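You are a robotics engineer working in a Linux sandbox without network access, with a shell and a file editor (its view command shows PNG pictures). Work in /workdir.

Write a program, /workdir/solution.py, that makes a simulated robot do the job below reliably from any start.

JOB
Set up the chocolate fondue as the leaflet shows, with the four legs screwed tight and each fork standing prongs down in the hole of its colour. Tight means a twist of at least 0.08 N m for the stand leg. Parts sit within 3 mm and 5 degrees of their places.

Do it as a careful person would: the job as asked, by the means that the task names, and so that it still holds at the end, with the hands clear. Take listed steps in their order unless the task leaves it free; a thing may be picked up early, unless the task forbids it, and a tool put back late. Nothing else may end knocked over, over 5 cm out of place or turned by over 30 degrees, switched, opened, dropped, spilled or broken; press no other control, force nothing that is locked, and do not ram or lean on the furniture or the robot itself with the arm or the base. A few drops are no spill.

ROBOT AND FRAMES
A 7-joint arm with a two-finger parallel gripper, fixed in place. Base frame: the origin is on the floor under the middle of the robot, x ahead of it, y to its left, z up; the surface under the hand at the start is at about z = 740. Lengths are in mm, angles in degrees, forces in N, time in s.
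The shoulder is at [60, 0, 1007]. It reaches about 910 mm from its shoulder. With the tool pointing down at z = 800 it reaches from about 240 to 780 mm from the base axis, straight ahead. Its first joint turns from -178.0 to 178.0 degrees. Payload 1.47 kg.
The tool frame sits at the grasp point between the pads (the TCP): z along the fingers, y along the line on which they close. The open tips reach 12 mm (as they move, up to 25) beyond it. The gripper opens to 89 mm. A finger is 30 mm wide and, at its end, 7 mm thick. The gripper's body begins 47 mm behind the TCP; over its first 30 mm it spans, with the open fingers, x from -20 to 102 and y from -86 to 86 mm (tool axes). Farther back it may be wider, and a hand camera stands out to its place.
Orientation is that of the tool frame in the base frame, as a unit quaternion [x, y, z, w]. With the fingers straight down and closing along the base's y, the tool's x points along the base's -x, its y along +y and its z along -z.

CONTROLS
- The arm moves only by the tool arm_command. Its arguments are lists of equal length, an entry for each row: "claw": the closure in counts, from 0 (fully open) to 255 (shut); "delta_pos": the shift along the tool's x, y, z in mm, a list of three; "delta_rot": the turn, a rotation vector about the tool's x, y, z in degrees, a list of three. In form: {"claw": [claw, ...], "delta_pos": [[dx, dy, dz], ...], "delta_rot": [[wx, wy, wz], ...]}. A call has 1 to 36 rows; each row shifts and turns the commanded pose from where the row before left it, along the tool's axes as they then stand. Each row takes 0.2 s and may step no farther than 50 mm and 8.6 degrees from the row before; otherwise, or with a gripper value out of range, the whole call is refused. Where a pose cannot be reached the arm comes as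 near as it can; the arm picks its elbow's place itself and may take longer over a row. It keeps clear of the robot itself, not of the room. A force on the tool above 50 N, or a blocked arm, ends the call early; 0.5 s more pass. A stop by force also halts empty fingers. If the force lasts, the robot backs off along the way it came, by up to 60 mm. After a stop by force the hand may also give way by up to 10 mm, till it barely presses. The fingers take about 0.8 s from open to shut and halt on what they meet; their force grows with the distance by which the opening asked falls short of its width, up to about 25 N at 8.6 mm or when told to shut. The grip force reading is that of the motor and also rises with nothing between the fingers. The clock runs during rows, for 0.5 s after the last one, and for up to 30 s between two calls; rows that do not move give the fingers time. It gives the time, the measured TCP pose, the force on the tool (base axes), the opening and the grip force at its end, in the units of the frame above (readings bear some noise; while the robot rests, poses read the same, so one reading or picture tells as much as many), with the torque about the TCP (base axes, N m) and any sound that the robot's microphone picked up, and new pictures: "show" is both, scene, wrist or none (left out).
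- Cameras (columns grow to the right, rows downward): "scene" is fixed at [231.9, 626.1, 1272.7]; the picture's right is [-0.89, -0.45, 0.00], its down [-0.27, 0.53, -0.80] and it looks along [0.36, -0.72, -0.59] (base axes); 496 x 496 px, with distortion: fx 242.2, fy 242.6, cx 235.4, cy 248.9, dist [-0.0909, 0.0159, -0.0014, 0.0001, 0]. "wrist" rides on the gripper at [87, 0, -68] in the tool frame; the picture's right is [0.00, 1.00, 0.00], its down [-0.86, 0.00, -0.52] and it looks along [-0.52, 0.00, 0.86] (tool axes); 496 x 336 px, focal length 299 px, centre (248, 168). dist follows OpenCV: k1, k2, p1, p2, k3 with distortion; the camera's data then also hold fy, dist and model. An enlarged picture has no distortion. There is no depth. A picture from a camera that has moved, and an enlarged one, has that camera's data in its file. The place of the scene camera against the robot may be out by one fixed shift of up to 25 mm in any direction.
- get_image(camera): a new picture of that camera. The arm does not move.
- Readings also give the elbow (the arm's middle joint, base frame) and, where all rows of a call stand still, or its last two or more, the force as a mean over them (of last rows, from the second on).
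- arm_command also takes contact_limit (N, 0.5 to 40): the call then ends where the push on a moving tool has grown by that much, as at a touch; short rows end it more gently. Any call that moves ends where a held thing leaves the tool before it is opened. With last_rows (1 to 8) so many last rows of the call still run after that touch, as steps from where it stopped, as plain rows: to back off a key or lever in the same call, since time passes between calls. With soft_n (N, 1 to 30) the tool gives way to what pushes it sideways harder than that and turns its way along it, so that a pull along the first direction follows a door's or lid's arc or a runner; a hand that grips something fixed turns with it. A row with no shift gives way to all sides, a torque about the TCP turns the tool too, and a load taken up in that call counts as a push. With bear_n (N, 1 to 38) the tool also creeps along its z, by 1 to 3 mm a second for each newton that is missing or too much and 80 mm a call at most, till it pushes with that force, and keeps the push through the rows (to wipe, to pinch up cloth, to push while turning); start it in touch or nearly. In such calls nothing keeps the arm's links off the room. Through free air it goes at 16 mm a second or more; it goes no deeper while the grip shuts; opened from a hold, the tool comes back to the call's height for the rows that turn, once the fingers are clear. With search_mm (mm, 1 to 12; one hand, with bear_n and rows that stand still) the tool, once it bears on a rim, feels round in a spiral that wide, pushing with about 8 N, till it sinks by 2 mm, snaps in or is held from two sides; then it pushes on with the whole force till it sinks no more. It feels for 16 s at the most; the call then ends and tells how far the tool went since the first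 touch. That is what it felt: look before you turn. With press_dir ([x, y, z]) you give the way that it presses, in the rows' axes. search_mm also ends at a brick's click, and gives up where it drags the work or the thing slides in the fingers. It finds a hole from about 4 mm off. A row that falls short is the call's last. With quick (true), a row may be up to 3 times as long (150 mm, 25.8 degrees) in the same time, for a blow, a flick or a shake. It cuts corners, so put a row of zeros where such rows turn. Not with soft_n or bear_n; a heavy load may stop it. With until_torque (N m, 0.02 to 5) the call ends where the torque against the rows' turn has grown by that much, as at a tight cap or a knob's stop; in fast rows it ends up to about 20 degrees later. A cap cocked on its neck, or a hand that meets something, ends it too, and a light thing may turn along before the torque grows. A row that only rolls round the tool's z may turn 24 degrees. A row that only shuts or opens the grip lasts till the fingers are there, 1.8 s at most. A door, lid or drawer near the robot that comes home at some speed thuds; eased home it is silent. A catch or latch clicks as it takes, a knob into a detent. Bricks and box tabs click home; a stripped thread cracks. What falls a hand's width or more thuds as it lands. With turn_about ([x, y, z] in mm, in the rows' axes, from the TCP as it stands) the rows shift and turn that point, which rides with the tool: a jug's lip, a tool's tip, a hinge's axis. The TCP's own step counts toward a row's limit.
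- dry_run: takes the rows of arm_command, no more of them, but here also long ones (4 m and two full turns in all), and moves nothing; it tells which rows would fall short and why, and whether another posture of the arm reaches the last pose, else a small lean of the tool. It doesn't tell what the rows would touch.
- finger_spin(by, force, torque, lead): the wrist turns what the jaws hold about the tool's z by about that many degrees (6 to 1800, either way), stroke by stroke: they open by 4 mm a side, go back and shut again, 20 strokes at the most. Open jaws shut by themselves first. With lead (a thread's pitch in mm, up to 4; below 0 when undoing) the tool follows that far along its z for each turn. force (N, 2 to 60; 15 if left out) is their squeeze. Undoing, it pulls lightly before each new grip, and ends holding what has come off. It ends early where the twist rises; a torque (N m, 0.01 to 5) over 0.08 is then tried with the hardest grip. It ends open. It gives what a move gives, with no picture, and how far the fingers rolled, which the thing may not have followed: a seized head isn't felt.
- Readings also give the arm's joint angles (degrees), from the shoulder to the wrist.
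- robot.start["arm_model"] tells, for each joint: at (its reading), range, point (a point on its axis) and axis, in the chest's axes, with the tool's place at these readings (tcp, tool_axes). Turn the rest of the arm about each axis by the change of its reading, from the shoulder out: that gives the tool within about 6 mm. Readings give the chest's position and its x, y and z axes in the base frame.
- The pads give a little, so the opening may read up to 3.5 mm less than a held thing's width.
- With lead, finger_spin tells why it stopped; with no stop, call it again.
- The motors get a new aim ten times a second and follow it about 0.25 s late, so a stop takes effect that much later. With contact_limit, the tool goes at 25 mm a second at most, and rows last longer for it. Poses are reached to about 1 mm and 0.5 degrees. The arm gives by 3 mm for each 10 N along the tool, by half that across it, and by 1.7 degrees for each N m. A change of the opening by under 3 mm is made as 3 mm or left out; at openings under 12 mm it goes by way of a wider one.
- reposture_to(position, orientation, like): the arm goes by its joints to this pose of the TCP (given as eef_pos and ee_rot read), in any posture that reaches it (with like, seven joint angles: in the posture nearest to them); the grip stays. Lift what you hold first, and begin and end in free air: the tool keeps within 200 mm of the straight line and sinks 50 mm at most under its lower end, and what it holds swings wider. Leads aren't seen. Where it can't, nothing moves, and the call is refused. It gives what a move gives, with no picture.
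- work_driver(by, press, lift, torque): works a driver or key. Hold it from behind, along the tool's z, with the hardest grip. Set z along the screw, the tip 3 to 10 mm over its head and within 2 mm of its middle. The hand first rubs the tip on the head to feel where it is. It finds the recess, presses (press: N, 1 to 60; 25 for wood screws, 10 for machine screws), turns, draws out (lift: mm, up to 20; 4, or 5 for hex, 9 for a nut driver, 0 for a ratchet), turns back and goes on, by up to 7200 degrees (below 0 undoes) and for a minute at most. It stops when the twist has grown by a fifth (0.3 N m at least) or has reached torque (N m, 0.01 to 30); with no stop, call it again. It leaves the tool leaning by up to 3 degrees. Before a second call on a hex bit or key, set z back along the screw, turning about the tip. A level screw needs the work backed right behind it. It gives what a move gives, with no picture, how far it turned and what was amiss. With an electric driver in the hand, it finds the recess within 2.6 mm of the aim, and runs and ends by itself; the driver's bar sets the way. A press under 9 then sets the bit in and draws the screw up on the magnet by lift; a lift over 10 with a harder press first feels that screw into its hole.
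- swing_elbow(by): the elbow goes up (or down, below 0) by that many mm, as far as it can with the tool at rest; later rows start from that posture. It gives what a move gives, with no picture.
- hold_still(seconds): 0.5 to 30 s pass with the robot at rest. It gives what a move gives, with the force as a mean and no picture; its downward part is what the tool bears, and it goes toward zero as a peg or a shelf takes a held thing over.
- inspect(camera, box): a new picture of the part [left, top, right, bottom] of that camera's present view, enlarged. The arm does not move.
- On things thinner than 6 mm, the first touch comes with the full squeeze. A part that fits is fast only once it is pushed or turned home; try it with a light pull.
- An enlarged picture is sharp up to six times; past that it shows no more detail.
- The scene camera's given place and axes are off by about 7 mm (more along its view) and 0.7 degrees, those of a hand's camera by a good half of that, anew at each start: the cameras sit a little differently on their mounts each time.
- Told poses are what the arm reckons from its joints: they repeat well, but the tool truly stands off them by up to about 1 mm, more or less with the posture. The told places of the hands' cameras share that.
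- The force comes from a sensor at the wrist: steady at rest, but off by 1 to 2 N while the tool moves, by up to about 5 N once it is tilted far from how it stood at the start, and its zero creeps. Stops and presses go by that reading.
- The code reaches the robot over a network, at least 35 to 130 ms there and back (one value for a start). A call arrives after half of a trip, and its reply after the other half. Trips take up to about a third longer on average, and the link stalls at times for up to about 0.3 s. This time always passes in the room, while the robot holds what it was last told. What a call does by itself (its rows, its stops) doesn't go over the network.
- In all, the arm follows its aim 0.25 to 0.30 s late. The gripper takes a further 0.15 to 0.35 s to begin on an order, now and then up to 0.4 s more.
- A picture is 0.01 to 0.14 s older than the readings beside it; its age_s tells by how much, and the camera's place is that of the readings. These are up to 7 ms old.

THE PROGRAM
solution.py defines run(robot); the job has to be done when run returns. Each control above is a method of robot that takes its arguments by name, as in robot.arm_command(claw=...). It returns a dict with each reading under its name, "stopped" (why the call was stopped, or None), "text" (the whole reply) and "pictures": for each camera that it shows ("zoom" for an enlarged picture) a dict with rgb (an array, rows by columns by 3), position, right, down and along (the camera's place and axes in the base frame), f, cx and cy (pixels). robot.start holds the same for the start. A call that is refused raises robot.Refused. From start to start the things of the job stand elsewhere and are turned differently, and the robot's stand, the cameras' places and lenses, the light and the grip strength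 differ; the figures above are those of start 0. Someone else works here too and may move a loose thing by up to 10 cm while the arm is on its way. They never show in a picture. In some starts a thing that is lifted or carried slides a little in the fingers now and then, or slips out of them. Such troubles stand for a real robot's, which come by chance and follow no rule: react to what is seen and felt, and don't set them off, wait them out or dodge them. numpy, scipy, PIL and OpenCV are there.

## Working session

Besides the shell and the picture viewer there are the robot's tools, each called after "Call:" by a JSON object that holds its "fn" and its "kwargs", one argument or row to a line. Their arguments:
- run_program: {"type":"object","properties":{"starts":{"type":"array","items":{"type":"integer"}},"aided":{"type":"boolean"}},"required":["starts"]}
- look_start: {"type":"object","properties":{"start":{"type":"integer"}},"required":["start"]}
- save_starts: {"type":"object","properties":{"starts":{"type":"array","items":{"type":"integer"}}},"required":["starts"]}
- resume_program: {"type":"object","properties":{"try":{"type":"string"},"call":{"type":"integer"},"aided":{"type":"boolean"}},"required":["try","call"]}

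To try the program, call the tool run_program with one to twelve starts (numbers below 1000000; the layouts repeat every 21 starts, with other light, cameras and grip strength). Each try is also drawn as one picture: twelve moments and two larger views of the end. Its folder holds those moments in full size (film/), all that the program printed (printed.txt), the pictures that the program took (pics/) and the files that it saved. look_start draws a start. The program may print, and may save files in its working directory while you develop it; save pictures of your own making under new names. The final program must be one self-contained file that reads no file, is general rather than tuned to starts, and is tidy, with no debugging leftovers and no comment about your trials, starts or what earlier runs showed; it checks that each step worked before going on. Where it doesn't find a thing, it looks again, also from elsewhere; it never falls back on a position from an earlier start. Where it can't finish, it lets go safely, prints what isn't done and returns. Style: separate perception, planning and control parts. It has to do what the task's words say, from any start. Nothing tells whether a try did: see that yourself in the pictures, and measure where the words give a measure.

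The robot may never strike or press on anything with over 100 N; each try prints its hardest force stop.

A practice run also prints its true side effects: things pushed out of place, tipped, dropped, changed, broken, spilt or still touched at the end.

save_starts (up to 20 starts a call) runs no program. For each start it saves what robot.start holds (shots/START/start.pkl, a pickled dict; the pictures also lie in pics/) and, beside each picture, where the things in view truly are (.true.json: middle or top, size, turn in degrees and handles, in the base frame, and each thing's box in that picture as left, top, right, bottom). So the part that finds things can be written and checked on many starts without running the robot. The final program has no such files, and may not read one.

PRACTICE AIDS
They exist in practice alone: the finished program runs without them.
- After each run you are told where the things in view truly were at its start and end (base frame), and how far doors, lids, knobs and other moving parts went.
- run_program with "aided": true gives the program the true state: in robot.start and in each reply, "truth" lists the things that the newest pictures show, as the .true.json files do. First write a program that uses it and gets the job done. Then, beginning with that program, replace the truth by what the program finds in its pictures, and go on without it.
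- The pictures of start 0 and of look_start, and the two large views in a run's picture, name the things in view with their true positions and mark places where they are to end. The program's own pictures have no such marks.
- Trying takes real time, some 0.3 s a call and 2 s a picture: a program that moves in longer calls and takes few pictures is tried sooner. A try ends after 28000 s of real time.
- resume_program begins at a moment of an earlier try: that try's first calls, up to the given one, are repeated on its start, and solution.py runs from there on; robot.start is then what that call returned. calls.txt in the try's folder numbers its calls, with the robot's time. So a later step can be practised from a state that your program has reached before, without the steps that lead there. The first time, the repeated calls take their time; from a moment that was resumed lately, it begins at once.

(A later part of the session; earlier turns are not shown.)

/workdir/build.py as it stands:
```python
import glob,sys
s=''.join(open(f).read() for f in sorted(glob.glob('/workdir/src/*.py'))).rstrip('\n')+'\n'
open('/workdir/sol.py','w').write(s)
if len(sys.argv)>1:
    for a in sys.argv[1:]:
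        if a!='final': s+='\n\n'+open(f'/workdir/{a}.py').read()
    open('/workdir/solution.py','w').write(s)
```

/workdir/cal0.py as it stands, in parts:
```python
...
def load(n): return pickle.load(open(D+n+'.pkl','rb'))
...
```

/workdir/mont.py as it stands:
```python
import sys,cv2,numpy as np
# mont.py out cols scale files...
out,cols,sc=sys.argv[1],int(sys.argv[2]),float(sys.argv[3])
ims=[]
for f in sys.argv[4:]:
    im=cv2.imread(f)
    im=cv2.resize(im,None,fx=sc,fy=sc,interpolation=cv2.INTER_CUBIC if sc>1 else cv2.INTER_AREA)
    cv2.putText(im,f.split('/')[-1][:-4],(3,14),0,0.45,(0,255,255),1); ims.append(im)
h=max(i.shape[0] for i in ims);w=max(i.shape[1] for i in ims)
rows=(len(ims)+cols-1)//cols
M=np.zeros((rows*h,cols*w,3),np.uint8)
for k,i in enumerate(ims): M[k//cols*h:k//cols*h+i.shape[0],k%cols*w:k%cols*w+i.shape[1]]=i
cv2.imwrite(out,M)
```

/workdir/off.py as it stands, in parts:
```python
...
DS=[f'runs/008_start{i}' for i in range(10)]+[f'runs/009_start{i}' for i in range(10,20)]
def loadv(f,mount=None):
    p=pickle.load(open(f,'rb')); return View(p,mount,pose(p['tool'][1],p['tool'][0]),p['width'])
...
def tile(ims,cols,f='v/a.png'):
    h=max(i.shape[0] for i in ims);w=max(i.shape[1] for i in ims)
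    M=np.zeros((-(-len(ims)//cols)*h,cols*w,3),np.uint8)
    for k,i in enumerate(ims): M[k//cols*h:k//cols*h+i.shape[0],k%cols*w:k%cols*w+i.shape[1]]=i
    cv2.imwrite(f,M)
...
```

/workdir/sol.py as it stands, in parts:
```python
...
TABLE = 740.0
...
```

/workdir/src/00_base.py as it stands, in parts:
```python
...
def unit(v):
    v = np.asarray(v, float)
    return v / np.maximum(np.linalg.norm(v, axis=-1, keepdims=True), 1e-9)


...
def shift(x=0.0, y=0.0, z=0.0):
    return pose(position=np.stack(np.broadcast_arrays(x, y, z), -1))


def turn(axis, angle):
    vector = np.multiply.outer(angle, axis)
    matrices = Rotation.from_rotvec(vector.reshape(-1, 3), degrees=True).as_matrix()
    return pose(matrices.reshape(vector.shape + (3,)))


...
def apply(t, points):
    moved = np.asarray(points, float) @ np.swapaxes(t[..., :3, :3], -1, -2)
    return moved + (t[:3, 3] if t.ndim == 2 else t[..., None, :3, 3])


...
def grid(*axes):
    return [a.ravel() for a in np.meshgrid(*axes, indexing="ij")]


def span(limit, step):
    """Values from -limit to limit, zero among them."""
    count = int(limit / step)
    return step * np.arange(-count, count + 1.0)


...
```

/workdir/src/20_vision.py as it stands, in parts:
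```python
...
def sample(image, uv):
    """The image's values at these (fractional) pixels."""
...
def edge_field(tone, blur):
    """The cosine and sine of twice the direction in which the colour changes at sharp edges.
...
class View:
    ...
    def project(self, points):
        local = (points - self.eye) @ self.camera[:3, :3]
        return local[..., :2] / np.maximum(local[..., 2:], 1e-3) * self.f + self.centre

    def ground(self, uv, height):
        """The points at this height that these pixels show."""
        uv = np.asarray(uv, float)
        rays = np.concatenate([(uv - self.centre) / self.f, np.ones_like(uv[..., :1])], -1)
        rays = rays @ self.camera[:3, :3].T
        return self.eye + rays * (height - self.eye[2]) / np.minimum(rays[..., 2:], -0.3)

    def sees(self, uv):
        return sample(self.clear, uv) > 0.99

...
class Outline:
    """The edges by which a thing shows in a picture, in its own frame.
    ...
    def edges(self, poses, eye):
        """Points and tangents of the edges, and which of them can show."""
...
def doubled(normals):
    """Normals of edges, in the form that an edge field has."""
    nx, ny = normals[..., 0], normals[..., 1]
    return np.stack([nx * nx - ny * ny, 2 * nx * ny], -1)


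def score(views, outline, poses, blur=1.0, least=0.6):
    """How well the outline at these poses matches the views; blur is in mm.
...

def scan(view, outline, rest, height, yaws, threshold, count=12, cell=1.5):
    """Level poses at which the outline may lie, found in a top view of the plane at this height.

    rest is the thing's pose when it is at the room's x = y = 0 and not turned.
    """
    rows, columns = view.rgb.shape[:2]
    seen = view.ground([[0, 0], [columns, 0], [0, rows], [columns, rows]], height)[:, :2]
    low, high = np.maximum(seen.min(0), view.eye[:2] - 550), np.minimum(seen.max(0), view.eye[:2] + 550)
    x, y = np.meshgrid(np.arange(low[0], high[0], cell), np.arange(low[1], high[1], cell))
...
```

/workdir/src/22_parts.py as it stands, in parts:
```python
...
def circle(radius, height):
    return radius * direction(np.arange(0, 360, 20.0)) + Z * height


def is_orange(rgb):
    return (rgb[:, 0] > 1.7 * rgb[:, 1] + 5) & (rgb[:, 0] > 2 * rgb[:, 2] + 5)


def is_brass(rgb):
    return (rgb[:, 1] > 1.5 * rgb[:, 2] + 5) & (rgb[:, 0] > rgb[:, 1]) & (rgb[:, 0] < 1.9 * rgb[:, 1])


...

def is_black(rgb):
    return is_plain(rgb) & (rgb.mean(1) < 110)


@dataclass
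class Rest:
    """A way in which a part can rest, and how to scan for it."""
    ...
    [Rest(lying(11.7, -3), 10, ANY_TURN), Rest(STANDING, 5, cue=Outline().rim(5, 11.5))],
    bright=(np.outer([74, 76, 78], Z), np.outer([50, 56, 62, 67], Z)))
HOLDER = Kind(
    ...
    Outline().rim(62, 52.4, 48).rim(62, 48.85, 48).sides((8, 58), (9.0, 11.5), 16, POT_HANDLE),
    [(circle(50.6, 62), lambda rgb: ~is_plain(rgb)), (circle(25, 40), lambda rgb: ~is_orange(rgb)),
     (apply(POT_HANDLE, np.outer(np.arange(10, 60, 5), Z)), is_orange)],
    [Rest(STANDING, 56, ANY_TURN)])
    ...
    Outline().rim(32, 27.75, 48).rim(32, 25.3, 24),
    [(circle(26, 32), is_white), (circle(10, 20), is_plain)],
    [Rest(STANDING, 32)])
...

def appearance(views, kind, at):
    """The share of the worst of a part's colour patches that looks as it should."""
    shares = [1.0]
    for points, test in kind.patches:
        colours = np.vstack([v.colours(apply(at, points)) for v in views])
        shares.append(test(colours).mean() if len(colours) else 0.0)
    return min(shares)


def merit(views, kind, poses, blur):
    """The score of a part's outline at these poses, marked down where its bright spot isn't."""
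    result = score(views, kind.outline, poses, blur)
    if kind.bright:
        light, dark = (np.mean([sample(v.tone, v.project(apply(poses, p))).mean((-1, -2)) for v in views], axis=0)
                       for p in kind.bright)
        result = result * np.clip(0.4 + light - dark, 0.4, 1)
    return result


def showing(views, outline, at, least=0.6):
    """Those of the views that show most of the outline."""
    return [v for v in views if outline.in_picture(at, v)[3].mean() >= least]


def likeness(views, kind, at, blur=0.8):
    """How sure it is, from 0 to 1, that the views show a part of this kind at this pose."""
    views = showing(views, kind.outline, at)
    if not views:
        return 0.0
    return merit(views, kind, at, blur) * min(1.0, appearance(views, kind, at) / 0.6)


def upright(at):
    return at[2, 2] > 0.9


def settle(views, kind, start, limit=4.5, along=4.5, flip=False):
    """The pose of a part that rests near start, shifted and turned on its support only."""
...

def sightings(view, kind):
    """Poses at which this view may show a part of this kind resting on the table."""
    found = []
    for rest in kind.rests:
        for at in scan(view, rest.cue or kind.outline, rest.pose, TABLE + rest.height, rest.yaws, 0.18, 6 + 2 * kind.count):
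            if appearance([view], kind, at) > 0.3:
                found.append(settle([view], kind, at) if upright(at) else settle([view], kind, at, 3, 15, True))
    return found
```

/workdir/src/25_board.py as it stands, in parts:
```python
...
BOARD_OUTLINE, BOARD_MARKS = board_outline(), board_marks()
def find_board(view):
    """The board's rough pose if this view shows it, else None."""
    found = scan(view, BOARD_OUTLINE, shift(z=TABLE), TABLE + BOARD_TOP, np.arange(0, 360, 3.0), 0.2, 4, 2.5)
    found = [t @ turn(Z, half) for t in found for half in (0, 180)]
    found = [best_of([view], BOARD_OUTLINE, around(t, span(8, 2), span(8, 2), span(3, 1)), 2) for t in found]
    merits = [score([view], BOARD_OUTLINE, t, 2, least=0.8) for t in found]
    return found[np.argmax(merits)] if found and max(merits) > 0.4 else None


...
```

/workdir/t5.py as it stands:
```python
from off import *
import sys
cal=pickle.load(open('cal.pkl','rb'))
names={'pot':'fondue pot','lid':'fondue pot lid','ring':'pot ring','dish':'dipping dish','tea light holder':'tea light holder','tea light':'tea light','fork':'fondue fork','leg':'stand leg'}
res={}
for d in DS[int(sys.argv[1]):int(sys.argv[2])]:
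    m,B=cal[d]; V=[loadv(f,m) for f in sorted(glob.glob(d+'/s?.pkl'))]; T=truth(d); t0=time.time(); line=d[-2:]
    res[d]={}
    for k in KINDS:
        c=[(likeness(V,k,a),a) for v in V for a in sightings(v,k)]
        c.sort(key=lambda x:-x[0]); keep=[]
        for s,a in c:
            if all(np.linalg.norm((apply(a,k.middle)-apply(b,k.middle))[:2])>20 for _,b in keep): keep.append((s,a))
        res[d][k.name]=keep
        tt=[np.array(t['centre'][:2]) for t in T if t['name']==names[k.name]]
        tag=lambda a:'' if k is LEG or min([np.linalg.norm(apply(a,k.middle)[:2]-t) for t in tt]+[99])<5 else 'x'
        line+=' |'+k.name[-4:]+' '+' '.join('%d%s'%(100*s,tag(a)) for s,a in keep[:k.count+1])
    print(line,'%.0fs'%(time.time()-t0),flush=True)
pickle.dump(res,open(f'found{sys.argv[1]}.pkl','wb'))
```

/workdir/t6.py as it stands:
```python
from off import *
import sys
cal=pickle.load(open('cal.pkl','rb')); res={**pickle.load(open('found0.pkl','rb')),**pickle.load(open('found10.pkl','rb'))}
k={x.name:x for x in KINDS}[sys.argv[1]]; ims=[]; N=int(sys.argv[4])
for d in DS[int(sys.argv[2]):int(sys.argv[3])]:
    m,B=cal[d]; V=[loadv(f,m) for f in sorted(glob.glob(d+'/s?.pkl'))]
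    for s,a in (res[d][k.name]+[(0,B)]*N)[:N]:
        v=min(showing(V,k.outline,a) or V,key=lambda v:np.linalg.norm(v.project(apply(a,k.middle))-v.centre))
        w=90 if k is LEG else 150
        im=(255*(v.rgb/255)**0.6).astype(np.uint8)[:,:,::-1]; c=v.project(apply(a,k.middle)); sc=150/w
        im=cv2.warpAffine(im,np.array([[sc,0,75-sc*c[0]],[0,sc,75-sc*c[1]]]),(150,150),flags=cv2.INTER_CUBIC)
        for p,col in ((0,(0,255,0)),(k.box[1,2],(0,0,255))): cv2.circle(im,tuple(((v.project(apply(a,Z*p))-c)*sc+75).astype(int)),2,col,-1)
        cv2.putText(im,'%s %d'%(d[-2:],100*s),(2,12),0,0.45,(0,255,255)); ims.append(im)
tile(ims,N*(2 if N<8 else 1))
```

```bash
cd /workdir; python3 - <<'EOF'
p='/workdir/src/20_vision.py'; s=open(p).read()
a=s.index('def scan')
s=s[:a]+'''class TopView:
    """A view redrawn as seen from straight above, true to scale in the plane at one height."""

    def __init__(self, view, height, cell):
        rows, columns = view.rgb.shape[:2]
        seen = view.ground([[0, 0], [columns, 0], [0, rows], [columns, rows]], height)[:, :2]
        low, high = np.clip([seen.min(0) - 20, seen.max(0) + 20], view.eye[:2] - 500, view.eye[:2] + 500)
        self.x, self.y = np.meshgrid(*(np.arange(a, b + 8 * cell, cell) for a, b in zip(low, high)))
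        uv = view.project(np.dstack([self.x, self.y, np.full_like(self.x, height)]))
        valid = cv2.erode(view.sees(uv).astype(np.float32), np.ones((5, 5)))
        self.cell, self.rgb = cell, sample(view.rgb, uv)
        self.edges = edge_field(np.log(self.rgb + 10), 1.0) * valid[..., None]

    def gather(self, image, points, weights=1.0):
        """For each cell, the weighted mean of the image at these points round it."""
        cells = np.round(points[:, :2] / self.cell).astype(int)
        low, high = np.minimum(cells.min(0), 0), np.maximum(cells.max(0), 0)
        kernel = np.zeros((high - low + 1)[::-1], np.float32)
        np.add.at(kernel, tuple((cells - low).T[::-1]), weights / len(cells))
        return cv2.filter2D(image, -1, kernel, anchor=tuple(map(int, -low)), borderType=cv2.BORDER_CONSTANT)


def scan(view, outline, patches, rest, height, yaws, threshold, count, cell=1.7):
    """Poses at which a thing with this outline and these colour patches may lie.

    rest is its pose when it is at the room's x = y = 0 and not turned, height that of its edges.
    """
    top = TopView(view, height, cell)
    masks = [test(top.rgb).astype(np.float32) for _, test in patches]
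    best, best_yaw = np.full(top.x.shape, -1.0), np.zeros(top.x.shape)
    for yaw in yaws:
        at = turn(Z, yaw) @ rest
        points, tangents, _ = outline.edges(at, 1e5 * Z)
        level = np.abs(points[:, 2] - height) < 10
        weights = doubled(unit(np.cross(tangents[level], Z)))
        match = sum(top.gather(top.edges[..., i], points[level], weights[:, i]) for i in (0, 1))
        for mask, (spots, _) in zip(masks, patches):
            match *= np.minimum(top.gather(mask, apply(at, spots)) / 0.7, 1)
        best_yaw[match > best] = yaw
        best = np.maximum(best, match)
    peaks = np.argwhere((best > threshold) & (best >= cv2.dilate(best, np.ones((13, 13)))))
    peaks = sorted(map(tuple, peaks), key=lambda p: -best[p])[:count]
    return [shift(top.x[p], top.y[p]) @ turn(Z, best_yaw[p]) @ rest for p in peaks]
'''
open(p,'w').write(s)
p='/workdir/src/25_board.py'; s=open(p).read()
s=s.replace("scan(view, BOARD_OUTLINE, shift","scan(view, BOARD_OUTLINE, [], shift").replace("0.2, 4, 2.5)","0.15, 4, 2.5)").replace("> 0.4 else","> 0.3 else")
open(p,'w').write(s)
p='/workdir/src/22_parts.py'; s=open(p).read()
a=s.index('def is_orange'); b=s.index('@dataclass\nclass Rest')
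s=s[:a]+'''def strip(heights, offsets=(0,)):
    """Points along a rod's axis, and to either side of it as it lies."""
    height, offset = grid(heights, offsets)
    return np.outer(height, Z) + np.outer(offset, Y)


def is_orange(rgb):
    return (rgb[..., 0] > 1.5 * rgb[..., 1] + 3) & (rgb[..., 0] > 1.8 * rgb[..., 2] + 3)


def is_yellowish(rgb):
    return (rgb[..., 1] > 1.25 * rgb[..., 2] + 5) & (rgb[..., 0] > 0.95 * rgb[..., 1]) & (rgb[..., 0] < 1.9 * rgb[..., 1])


def is_plain(rgb):
    return np.ptp(rgb, axis=-1) < 0.25 * rgb.max(-1) + 10


def is_white(rgb):
    return is_plain(rgb) & (rgb.mean(-1) > 110)


def is_dark(rgb):
    return is_plain(rgb) & (rgb.mean(-1) < 120)


def is_dyed(rgb):
    return (np.ptp(rgb, axis=-1) > 0.35 * rgb.max(-1) + 10) | (rgb.min(-1) > 150)


def is_not(test):
    return lambda rgb: ~test(rgb)


'''+s[b:]
s=s.replace("is_black","is_dark").replace("is_brass","is_yellowish")
s=s.replace("[(np.outer(np.arange(5, 66, 5), Z), is_dark)]","[(strip(np.arange(3, 68, 4), (-3, 3)), is_dark)]").replace("bright=(np.outer([74, 76, 78], Z), np.outer([50, 56, 62, 67], Z))","bright=(strip([74, 76, 78]), strip([50, 56, 62, 67]))")
s=s.replace("lambda rgb: ~is_plain(rgb)","is_not(is_plain)").replace("(circle(25, 40), lambda rgb: ~is_orange(rgb))","(circle(25, 55), is_not(is_orange))").replace("np.outer(np.arange(10, 60, 5), Z)","strip(np.arange(10, 60, 5), (-4, 4))")
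s=s.replace("(circle(8, 8), is_yellowish)]","(circle(8, 12), is_yellowish)]").replace("(circle(10, 20), is_plain)","(circle(10, 28), is_plain)")
s=s.replace("    [],\n","    [(strip(np.arange(104, 168, 4), (-2.5, 2.5)), is_dyed), (strip([103, 105], (-2.5, 2.5)), is_dyed),\n     (strip([165, 167], (-2, 2)), is_dyed)],\n")
a=s.index('def appearance'); b=s.index('def showing')
s=s[:a]+'''def merit(views, kind, poses, blur):
    """The score of a part's outline at these poses, marked down where its colours are wrong."""
    result = score(views, kind.outline, poses, blur)
    for points, test in kind.patches:
        pixels = [v.project(apply(poses, points)) for v in views]
        seen = [v.sees(uv) for v, uv in zip(views, pixels)]
        right = sum((test(sample(v.rgb, uv)) & s).sum(-1) for v, uv, s in zip(views, pixels, seen))
        result = result * np.clip((right + 0.5) / (0.7 * sum(s.sum(-1) for s in seen) + 0.5), 0.1, 1)
    if kind.bright:
        light, dark = (np.mean([sample(v.tone, v.project(apply(poses, p))).mean((-1, -2)) for v in views], axis=0)
                       for p in kind.bright)
        result = result * np.clip(0.4 + light - dark, 0.4, 1)
    return result


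'''+s[b:]
s=s.replace('''    if not views:
        return 0.0
    return merit(views, kind, at, blur) * min(1.0, appearance(views, kind, at) / 0.6)''','''    return float(merit(views, kind, at, blur)) if views else 0.0''')
a=s.index('def sightings')
s=s[:a]+'''def sightings(view, kind):
    """Poses at which this view may show a part of this kind resting on the table."""
    found = []
    for rest in kind.rests:
        patches = [] if rest.cue else kind.patches
        for at in scan(view, rest.cue or kind.outline, patches, rest.pose, TABLE + rest.height, rest.yaws,
                       0.12, 4 + 3 * kind.count):
            found.append(settle([view], kind, at) if upright(at) else settle([view], kind, at, 3, 15, True))
    return found
'''
open(p,'w').write(s)
EOF
python3 build.py; (OMP_NUM_THREADS=1 python3 t5.py 0 10 > v/o1.txt & OMP_NUM_THREADS=1 python3 t5.py 10 20 > v/o2.txt; wait); cat v/o1.txt v/o2.txt; python3 t6.py leg 0 20 6
```

```text
t0 |pot 60 10x |lid 45 5x |ring 41 22x |dish 65 60 52 23x 20x |lder 53 51x |ight 67 29x |fork 55x 53x 53x 52x 51x 51x 51x |leg 39 33 32 30 25 41s
t1 |pot 68 9x |lid 55 0x |ring 53 24x |dish 74 66 61 59 27x |lder 62 45x |ight 84 35x |fork 65 61 61 55x 55x 53x 53x |leg 53 53 45 44 32 63s
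t2 |pot 65 10x |lid 0x 0 |ring 55 23x |dish 61 57 55 20x 20x |lder 50 46x |ight 58 27x |fork 66 64 64 64 57x 54x 53x |leg 41 39 34 32 31 41s
t3 |pot 49 5x |lid 57 2x |ring 59 26x |dish 62 59 57 25x 22x |lder 59 46x |ight 86 34x |fork 65 63 62 56 56 55x 53x |leg 41 40 35 33 33 45s
t4 |pot 72 18x |lid 56 9x |ring 50 20x |dish 73 72 57 47 23x |lder 56 42x |ight 71 30x |fork 64 64 63 57x 57x 55x 53x |leg 46 45 44 44 30 69s
t5 |pot 63x 18x |lid 57 3x |ring 41 22x |dish 67 59 59 54 21x |lder 56 49x |ight 85 30x |fork 63 63 51 50x 50x 50x 49x |leg 46 39 37 33 31 66s
t6 |pot 69 3x |lid 54 3x |ring 55 26x |dish 72 71 61 57 24x |lder 52 44x |ight 26x 25x |fork 65 63 63 62 60x 58x 56x |leg 55 48 46 43 33 64s
t7 |pot 65 13x |lid 51 |ring 46 27x |dish 66 61 57 56 21x |lder 55 50x |ight 71 26x |fork 64 61 61 59 58x 57 55x |leg 40 39 35 33 31 42s
t8 |pot 61 22x |lid 57 15x |ring 56 21x |dish 66 65 60 57 18x |lder 57 48x |ight 83 25x |fork 67 63 60x 58x 58 56x 53x |leg 41 40 40 38 31 65s
t9 |pot 66 14x |lid 52 3x |ring 52 22x |dish 70 60 60 56 25x |lder 69 42x |ight 85 23x |fork 64 62 60 60 59x 57 54x |leg 46 36 35 33 30 66s
10 |pot 67 17x |lid 69 3x |ring 53 22x |dish 72 65 59 57 22x |lder 53 46x |ight 68 33x |fork 66 65 63 56x 55x 55 54x |leg 45 42 36 35 26 65s
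11 |pot 61 33x |lid 65 5x |ring 61 24x |dish 66 62 61 59 20x |lder 52 48x |ight 85 25x |fork 68 66 65 57 56 55 54x |leg 44 42 42 42 30 65s
12 |pot 61 30x |lid 60 4x |ring 42 20x |dish 66 57 55 25x 20x |lder 57 52x |ight 71 25x |fork 63 62 61 56x 53x 52x 51x |leg 49 36 36 29 29 40s
13 |pot 65 11x |lid 60 13x |ring 47 23x |dish 74 69 60 26x 19x |lder 64 45x |ight 82 37x |fork 65 65 63x 62 56x 53x 52x |leg 49 48 47 37 35 44s
14 |pot 60 37x |lid 56 8x |ring 56 19x |dish 61 58 58 53 25x |lder 60 48x |ight 78 24x |fork 70 67 66 57 57x 57x 56x |leg 47 46 40 39 38 67s
15 |pot 64 13x |lid 63 2x |ring 60 19x |dish 68 61 58 53 28x |lder 57 43x |ight 88 27x |fork 58x 54x 54x 53x 53x 53x 52x |leg 51 42 40 39 36 44s
16 |pot 63 |lid 43 |ring 55 19x |dish 69 64 63 55 23x |lder 55 45x |ight 83 46x |fork 66 66 65 64 61 59x 53x |leg 46 43 38 36 25 65s
17 |pot 64 13x |lid 66 3x |ring 54 15x |dish 69 61 61 20x 19x |lder 55 45x |ight 23x 22x |fork 65x 61x 60 59 59 58x 58x |leg 45 41 40 35 33 42s
18 |pot 60 14x |lid 52 3x |ring 52 21x |dish 67 57 56 23x 19x |lder 50x 29x |ight 82 25x |fork 65 64 64 55x 52x 52x 50x |leg 57 54 44 37 35 42s
19 |pot 63 37x |lid 54 7x |ring 57 20x |dish 72 68 64 56 23x |lder 62 45x |ight 86 26x |fork 68 66 66 60 58x 58x 58x |leg 56 44 43 42 41 64s
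```

View /workdir/v/a.png

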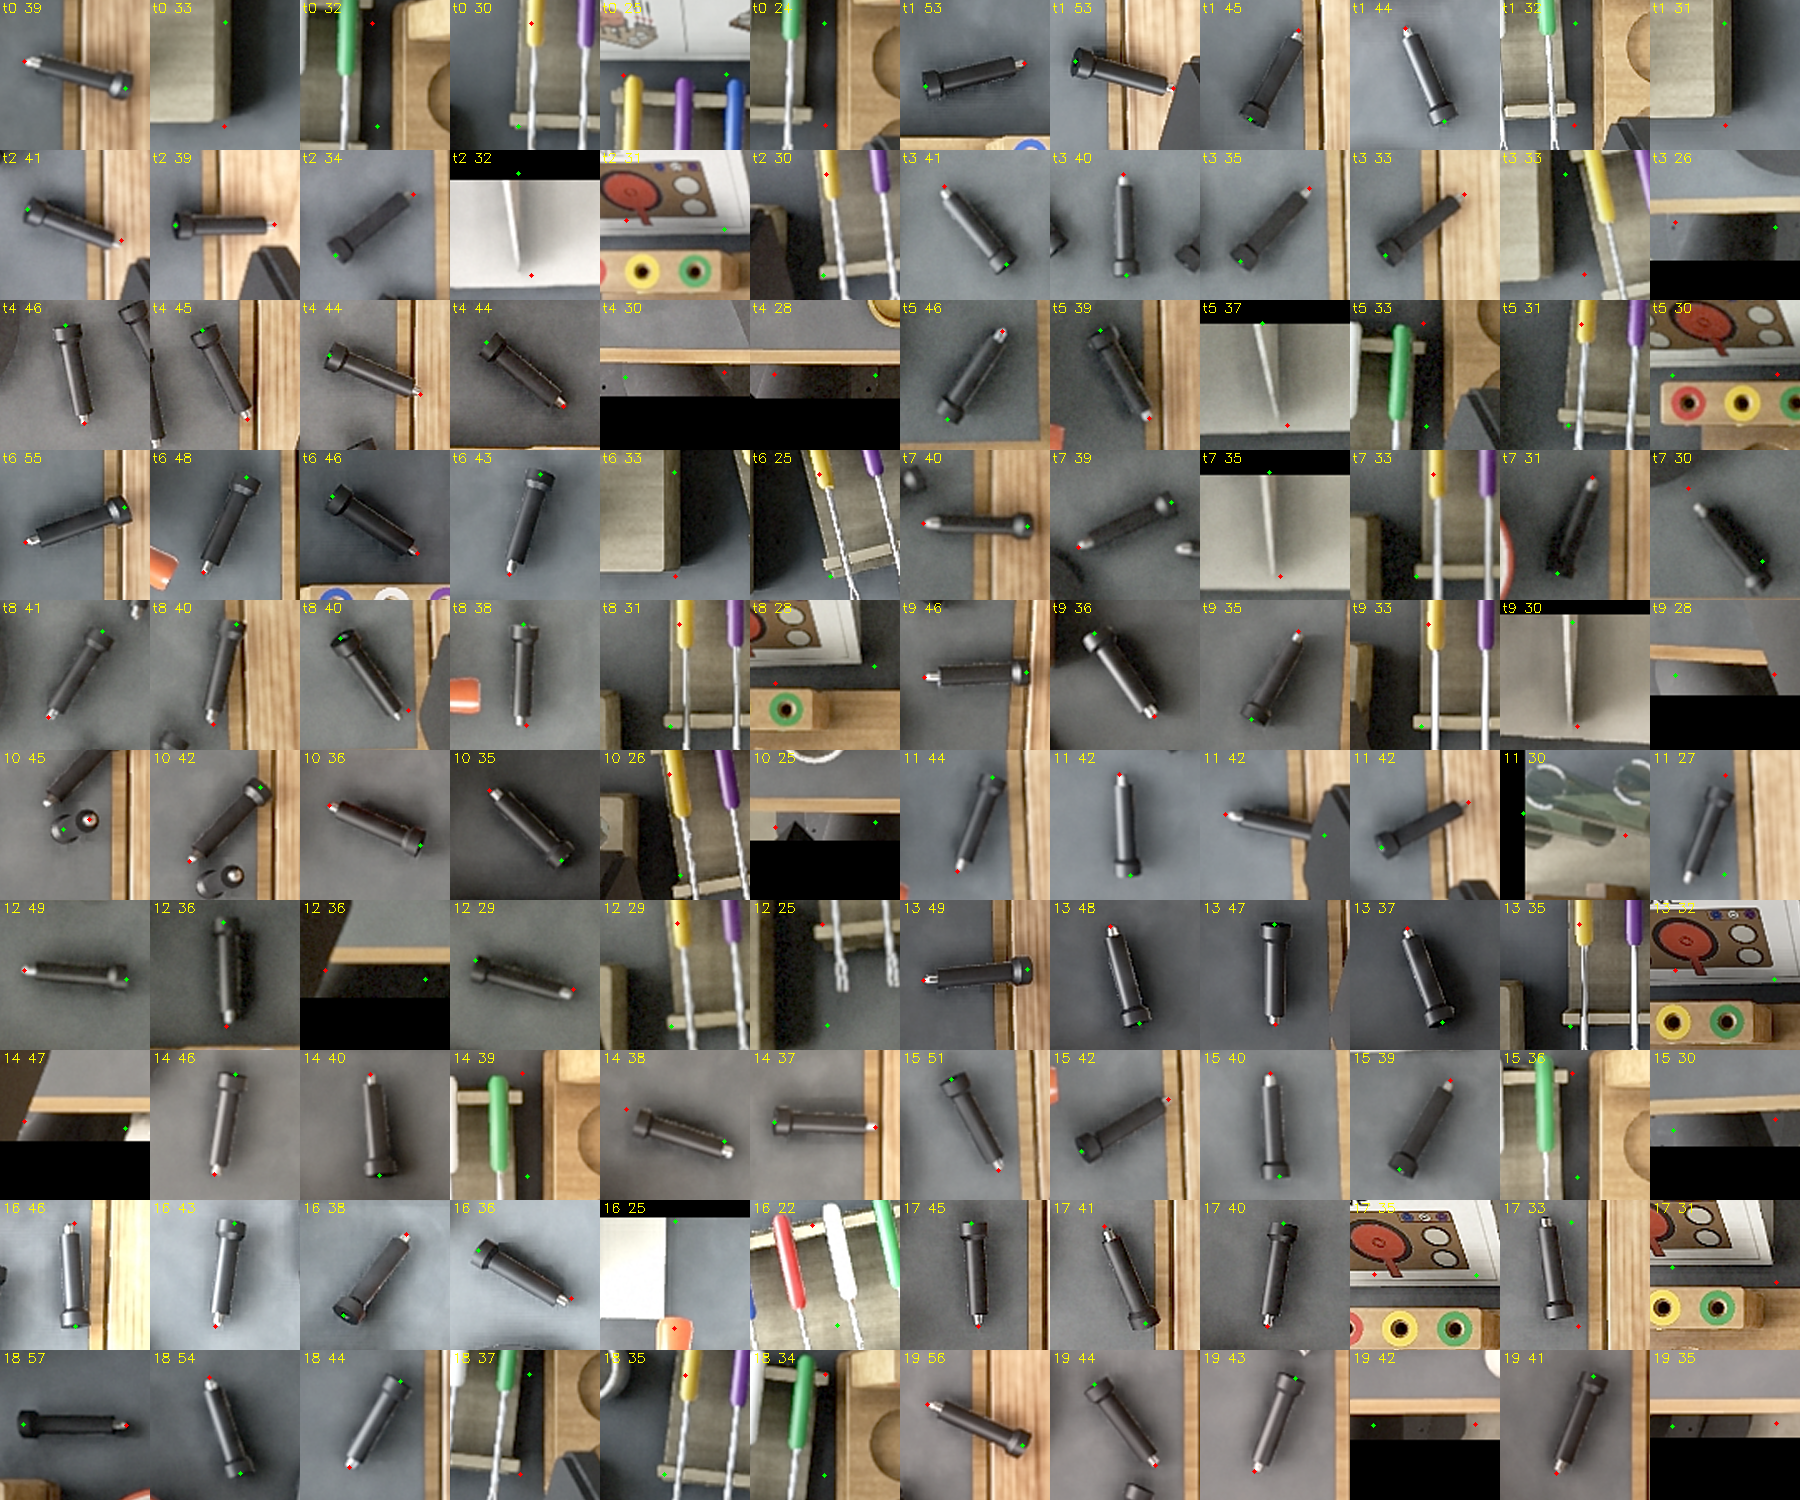

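```bash
cd /workdir; cat > t8.py <<'EOF'
from off import *
import sys
cal=pickle.load(open('cal.pkl','rb'))
ims=[]
for i in map(int,sys.argv[1:]):
    d=DS[i]; m,B=cal[d]; V=[loadv(f,m) for f in sorted(glob.glob(d+'/[sc]?.pkl'))]
    x,y=np.meshgrid(np.arange(380,-400,-1.6),np.arange(750,-700,-1.6),indexing='ij'); P=apply(B,np.dstack([x,y,0*x]))
    best=np.full(x.shape,1e9); im=np.zeros(x.shape+(3,))
    for v in V:
        uv=v.project(P); w=np.where(v.sees(uv),np.linalg.norm(P[...,:2]-v.eye[:2],axis=-1),1e9); k=w<best; im[k]=sample(v.rgb,uv)[k]; best[k]=w[k]
    im=(255*(im/255)**0.7).astype(np.uint8)[:,:,::-1].copy()
    for gx in range(-400,400,100):
        cv2.putText(im,str(gx),(0,int((380-gx)/1.6)),0,0.4,(0,255,255))
        for gy in range(-700,800,100):
            cv2.circle(im,(int((750-gy)/1.6),int((380-gx)/1.6)),2,(0,255,255),-1); cv2.putText(im,str(gy),(int((750-gy)/1.6)-12,12),0,0.4,(0,255,255))
    ims.append(im)
tile(ims,2)
EOF
python3 t8.py 0 7 15 18
```

```text
(no output)
```

View /workdir/v/a.png

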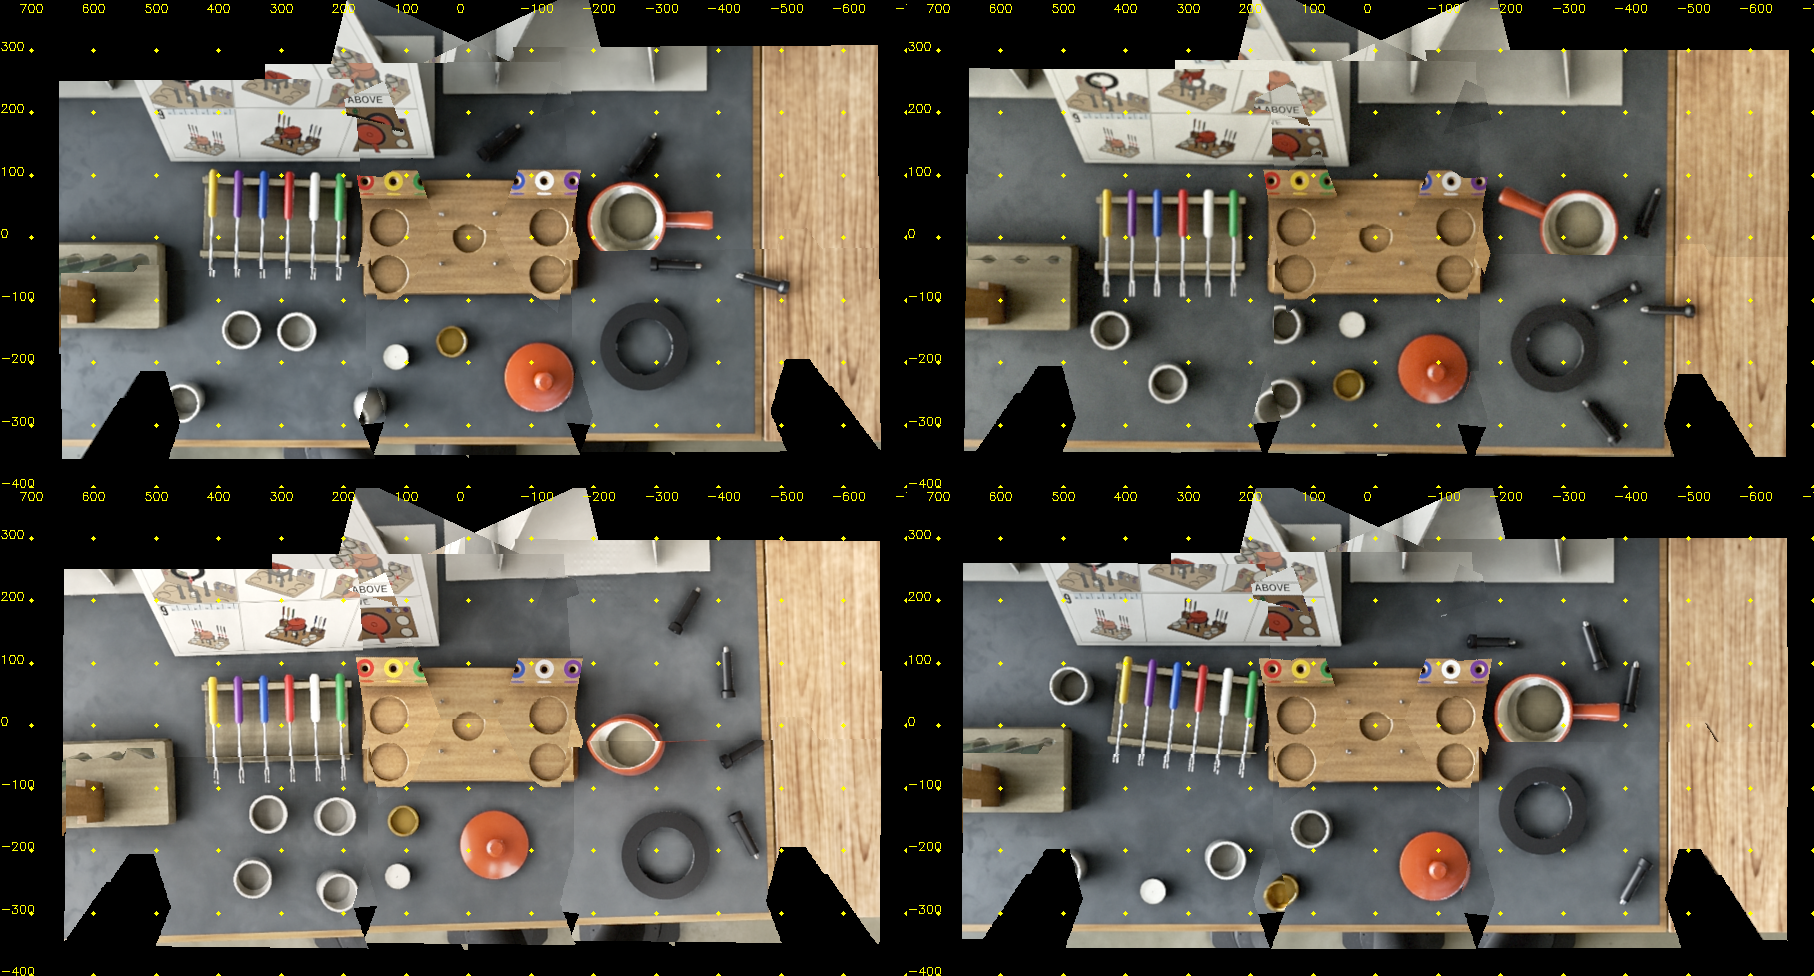

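```bash
cd /workdir; cat > t9.py <<'EOF'
from off import *
cal=pickle.load(open('cal.pkl','rb'))
for i in (0,7,15,18,3,10):
    d=DS[i]; m,B=cal[d]; V=[loadv(f,m) for f in sorted(glob.glob(d+'/[sc]?.pkl'))]
    def line(a,b,n=30,dx=span(25,1),dy=(0,),zs=np.arange(0,41,2.),yaws=span(4,.5)):
        c=(np.array(a)+b)/2.; o=Outline().line(a-c,b-c,n); x,y,z,w=grid(dx,dy,zs,yaws)
        P=B@shift(c[0]+x,c[1]+y,c[2]+z)@turn(Z,w); s=score(V,o,P,1); k=np.argmax(s); return (np.r_[c+[x[k],y[k],z[k]],w[k],s[k]]).round(1).tolist()
    print(i,'leaf',line([120,100,0],[120,440,0],zs=np.arange(0,13,3.)),'card',line([225,0,0],[225,-360,0],zs=np.arange(0,13,3.)),'edge',line([-335,300,0],[-335,-300,0],zs=[0]),'tube',line([-130,480,0],[-30,480,0],12,dx=[0],dy=span(25,1),yaws=span(4,2)),line([-145,500,0],[-145,620,0],12,zs=np.arange(0,41,4.),yaws=span(4,2)))
    y,lean=grid(np.arange(30,80,1.),np.arange(20,50,1.)); o=Outline().line([0,0,10],[0,0,200],20); P=B@shift(123,y)@turn(Y,lean); k=np.argmax(score(V,o,P,1)); print('   ',y[k],lean[k],end='')
    P=B@shift(123,y+420)@turn(Y,lean); k=np.argmax(score(V,o,P,1)); print('   ',y[k]+420,lean[k])
EOF
python3 t9.py; python3 mont.py v/a.png 3 1 runs/008_start0/c{1,2}.png runs/008_start0/mast*.png runs/007_start0/fork1.png runs/007_start0/pot1.png runs/007_start0/dish1.png
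```

```text
0 leaf [126.0, 270.0, 6.0, 0.0, 0.8] card [229.0, -180.0, 3.0, 0.0, 0.8] edge [-319.0, 0.0, 0.0, 0.0, 0.6] tube [-80.0, 482.0, 34.0, 0.0, 0.9] [-145.0, 560.0, 0.0, 0.0, 0.8]
    55.0 31.0    478.0 30.0
7 leaf [117.0, 270.0, 3.0, -0.5, 0.8] card [212.0, -180.0, 6.0, -0.5, 0.8] edge [-331.0, 0.0, 0.0, -1.0, 0.7] tube [-80.0, 483.0, 14.0, 0.0, 0.8] [-147.0, 560.0, 4.0, 0.0, 0.9]
    44.0 28.0    468.0 31.0
15 leaf [122.0, 270.0, 0.0, 1.5, 0.7] card [240.0, -180.0, 0.0, 2.5, 0.7] edge [-315.0, 0.0, 0.0, 2.0, 0.7] tube [-80.0, 458.0, 38.0, 2.0, 0.8] [-159.0, 560.0, 36.0, 2.0, 0.9]
    45.0 28.0    477.0 29.0
18 leaf [128.0, 270.0, 3.0, 0.0, 0.9] card [230.0, -180.0, 0.0, 0.0, 0.8] edge [-318.0, 0.0, 0.0, 0.0, 0.8] tube [-80.0, 482.0, 14.0, 0.0, 0.9] [-138.0, 560.0, 24.0, 0.0, 0.8]
    55.0 31.0    475.0 30.0
3 leaf [122.0, 270.0, 6.0, 1.5, 0.8] card [234.0, -180.0, 6.0, 1.5, 0.7] edge [-317.0, 0.0, 0.0, 1.0, 0.7] tube [-80.0, 468.0, 28.0, 2.0, 0.9] [-151.0, 560.0, 0.0, 2.0, 0.9]
    48.0 28.0    476.0 29.0
10 leaf [128.0, 270.0, 3.0, 0.0, 0.9] card [229.0, -180.0, 3.0, 0.0, 0.8] edge [-318.0, 0.0, 0.0, 0.0, 0.8] tube [-80.0, 497.0, 6.0, 0.0, 0.9] [-138.0, 560.0, 4.0, 0.0, 0.7]
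    55.0 31.0    475.0 30.0
```

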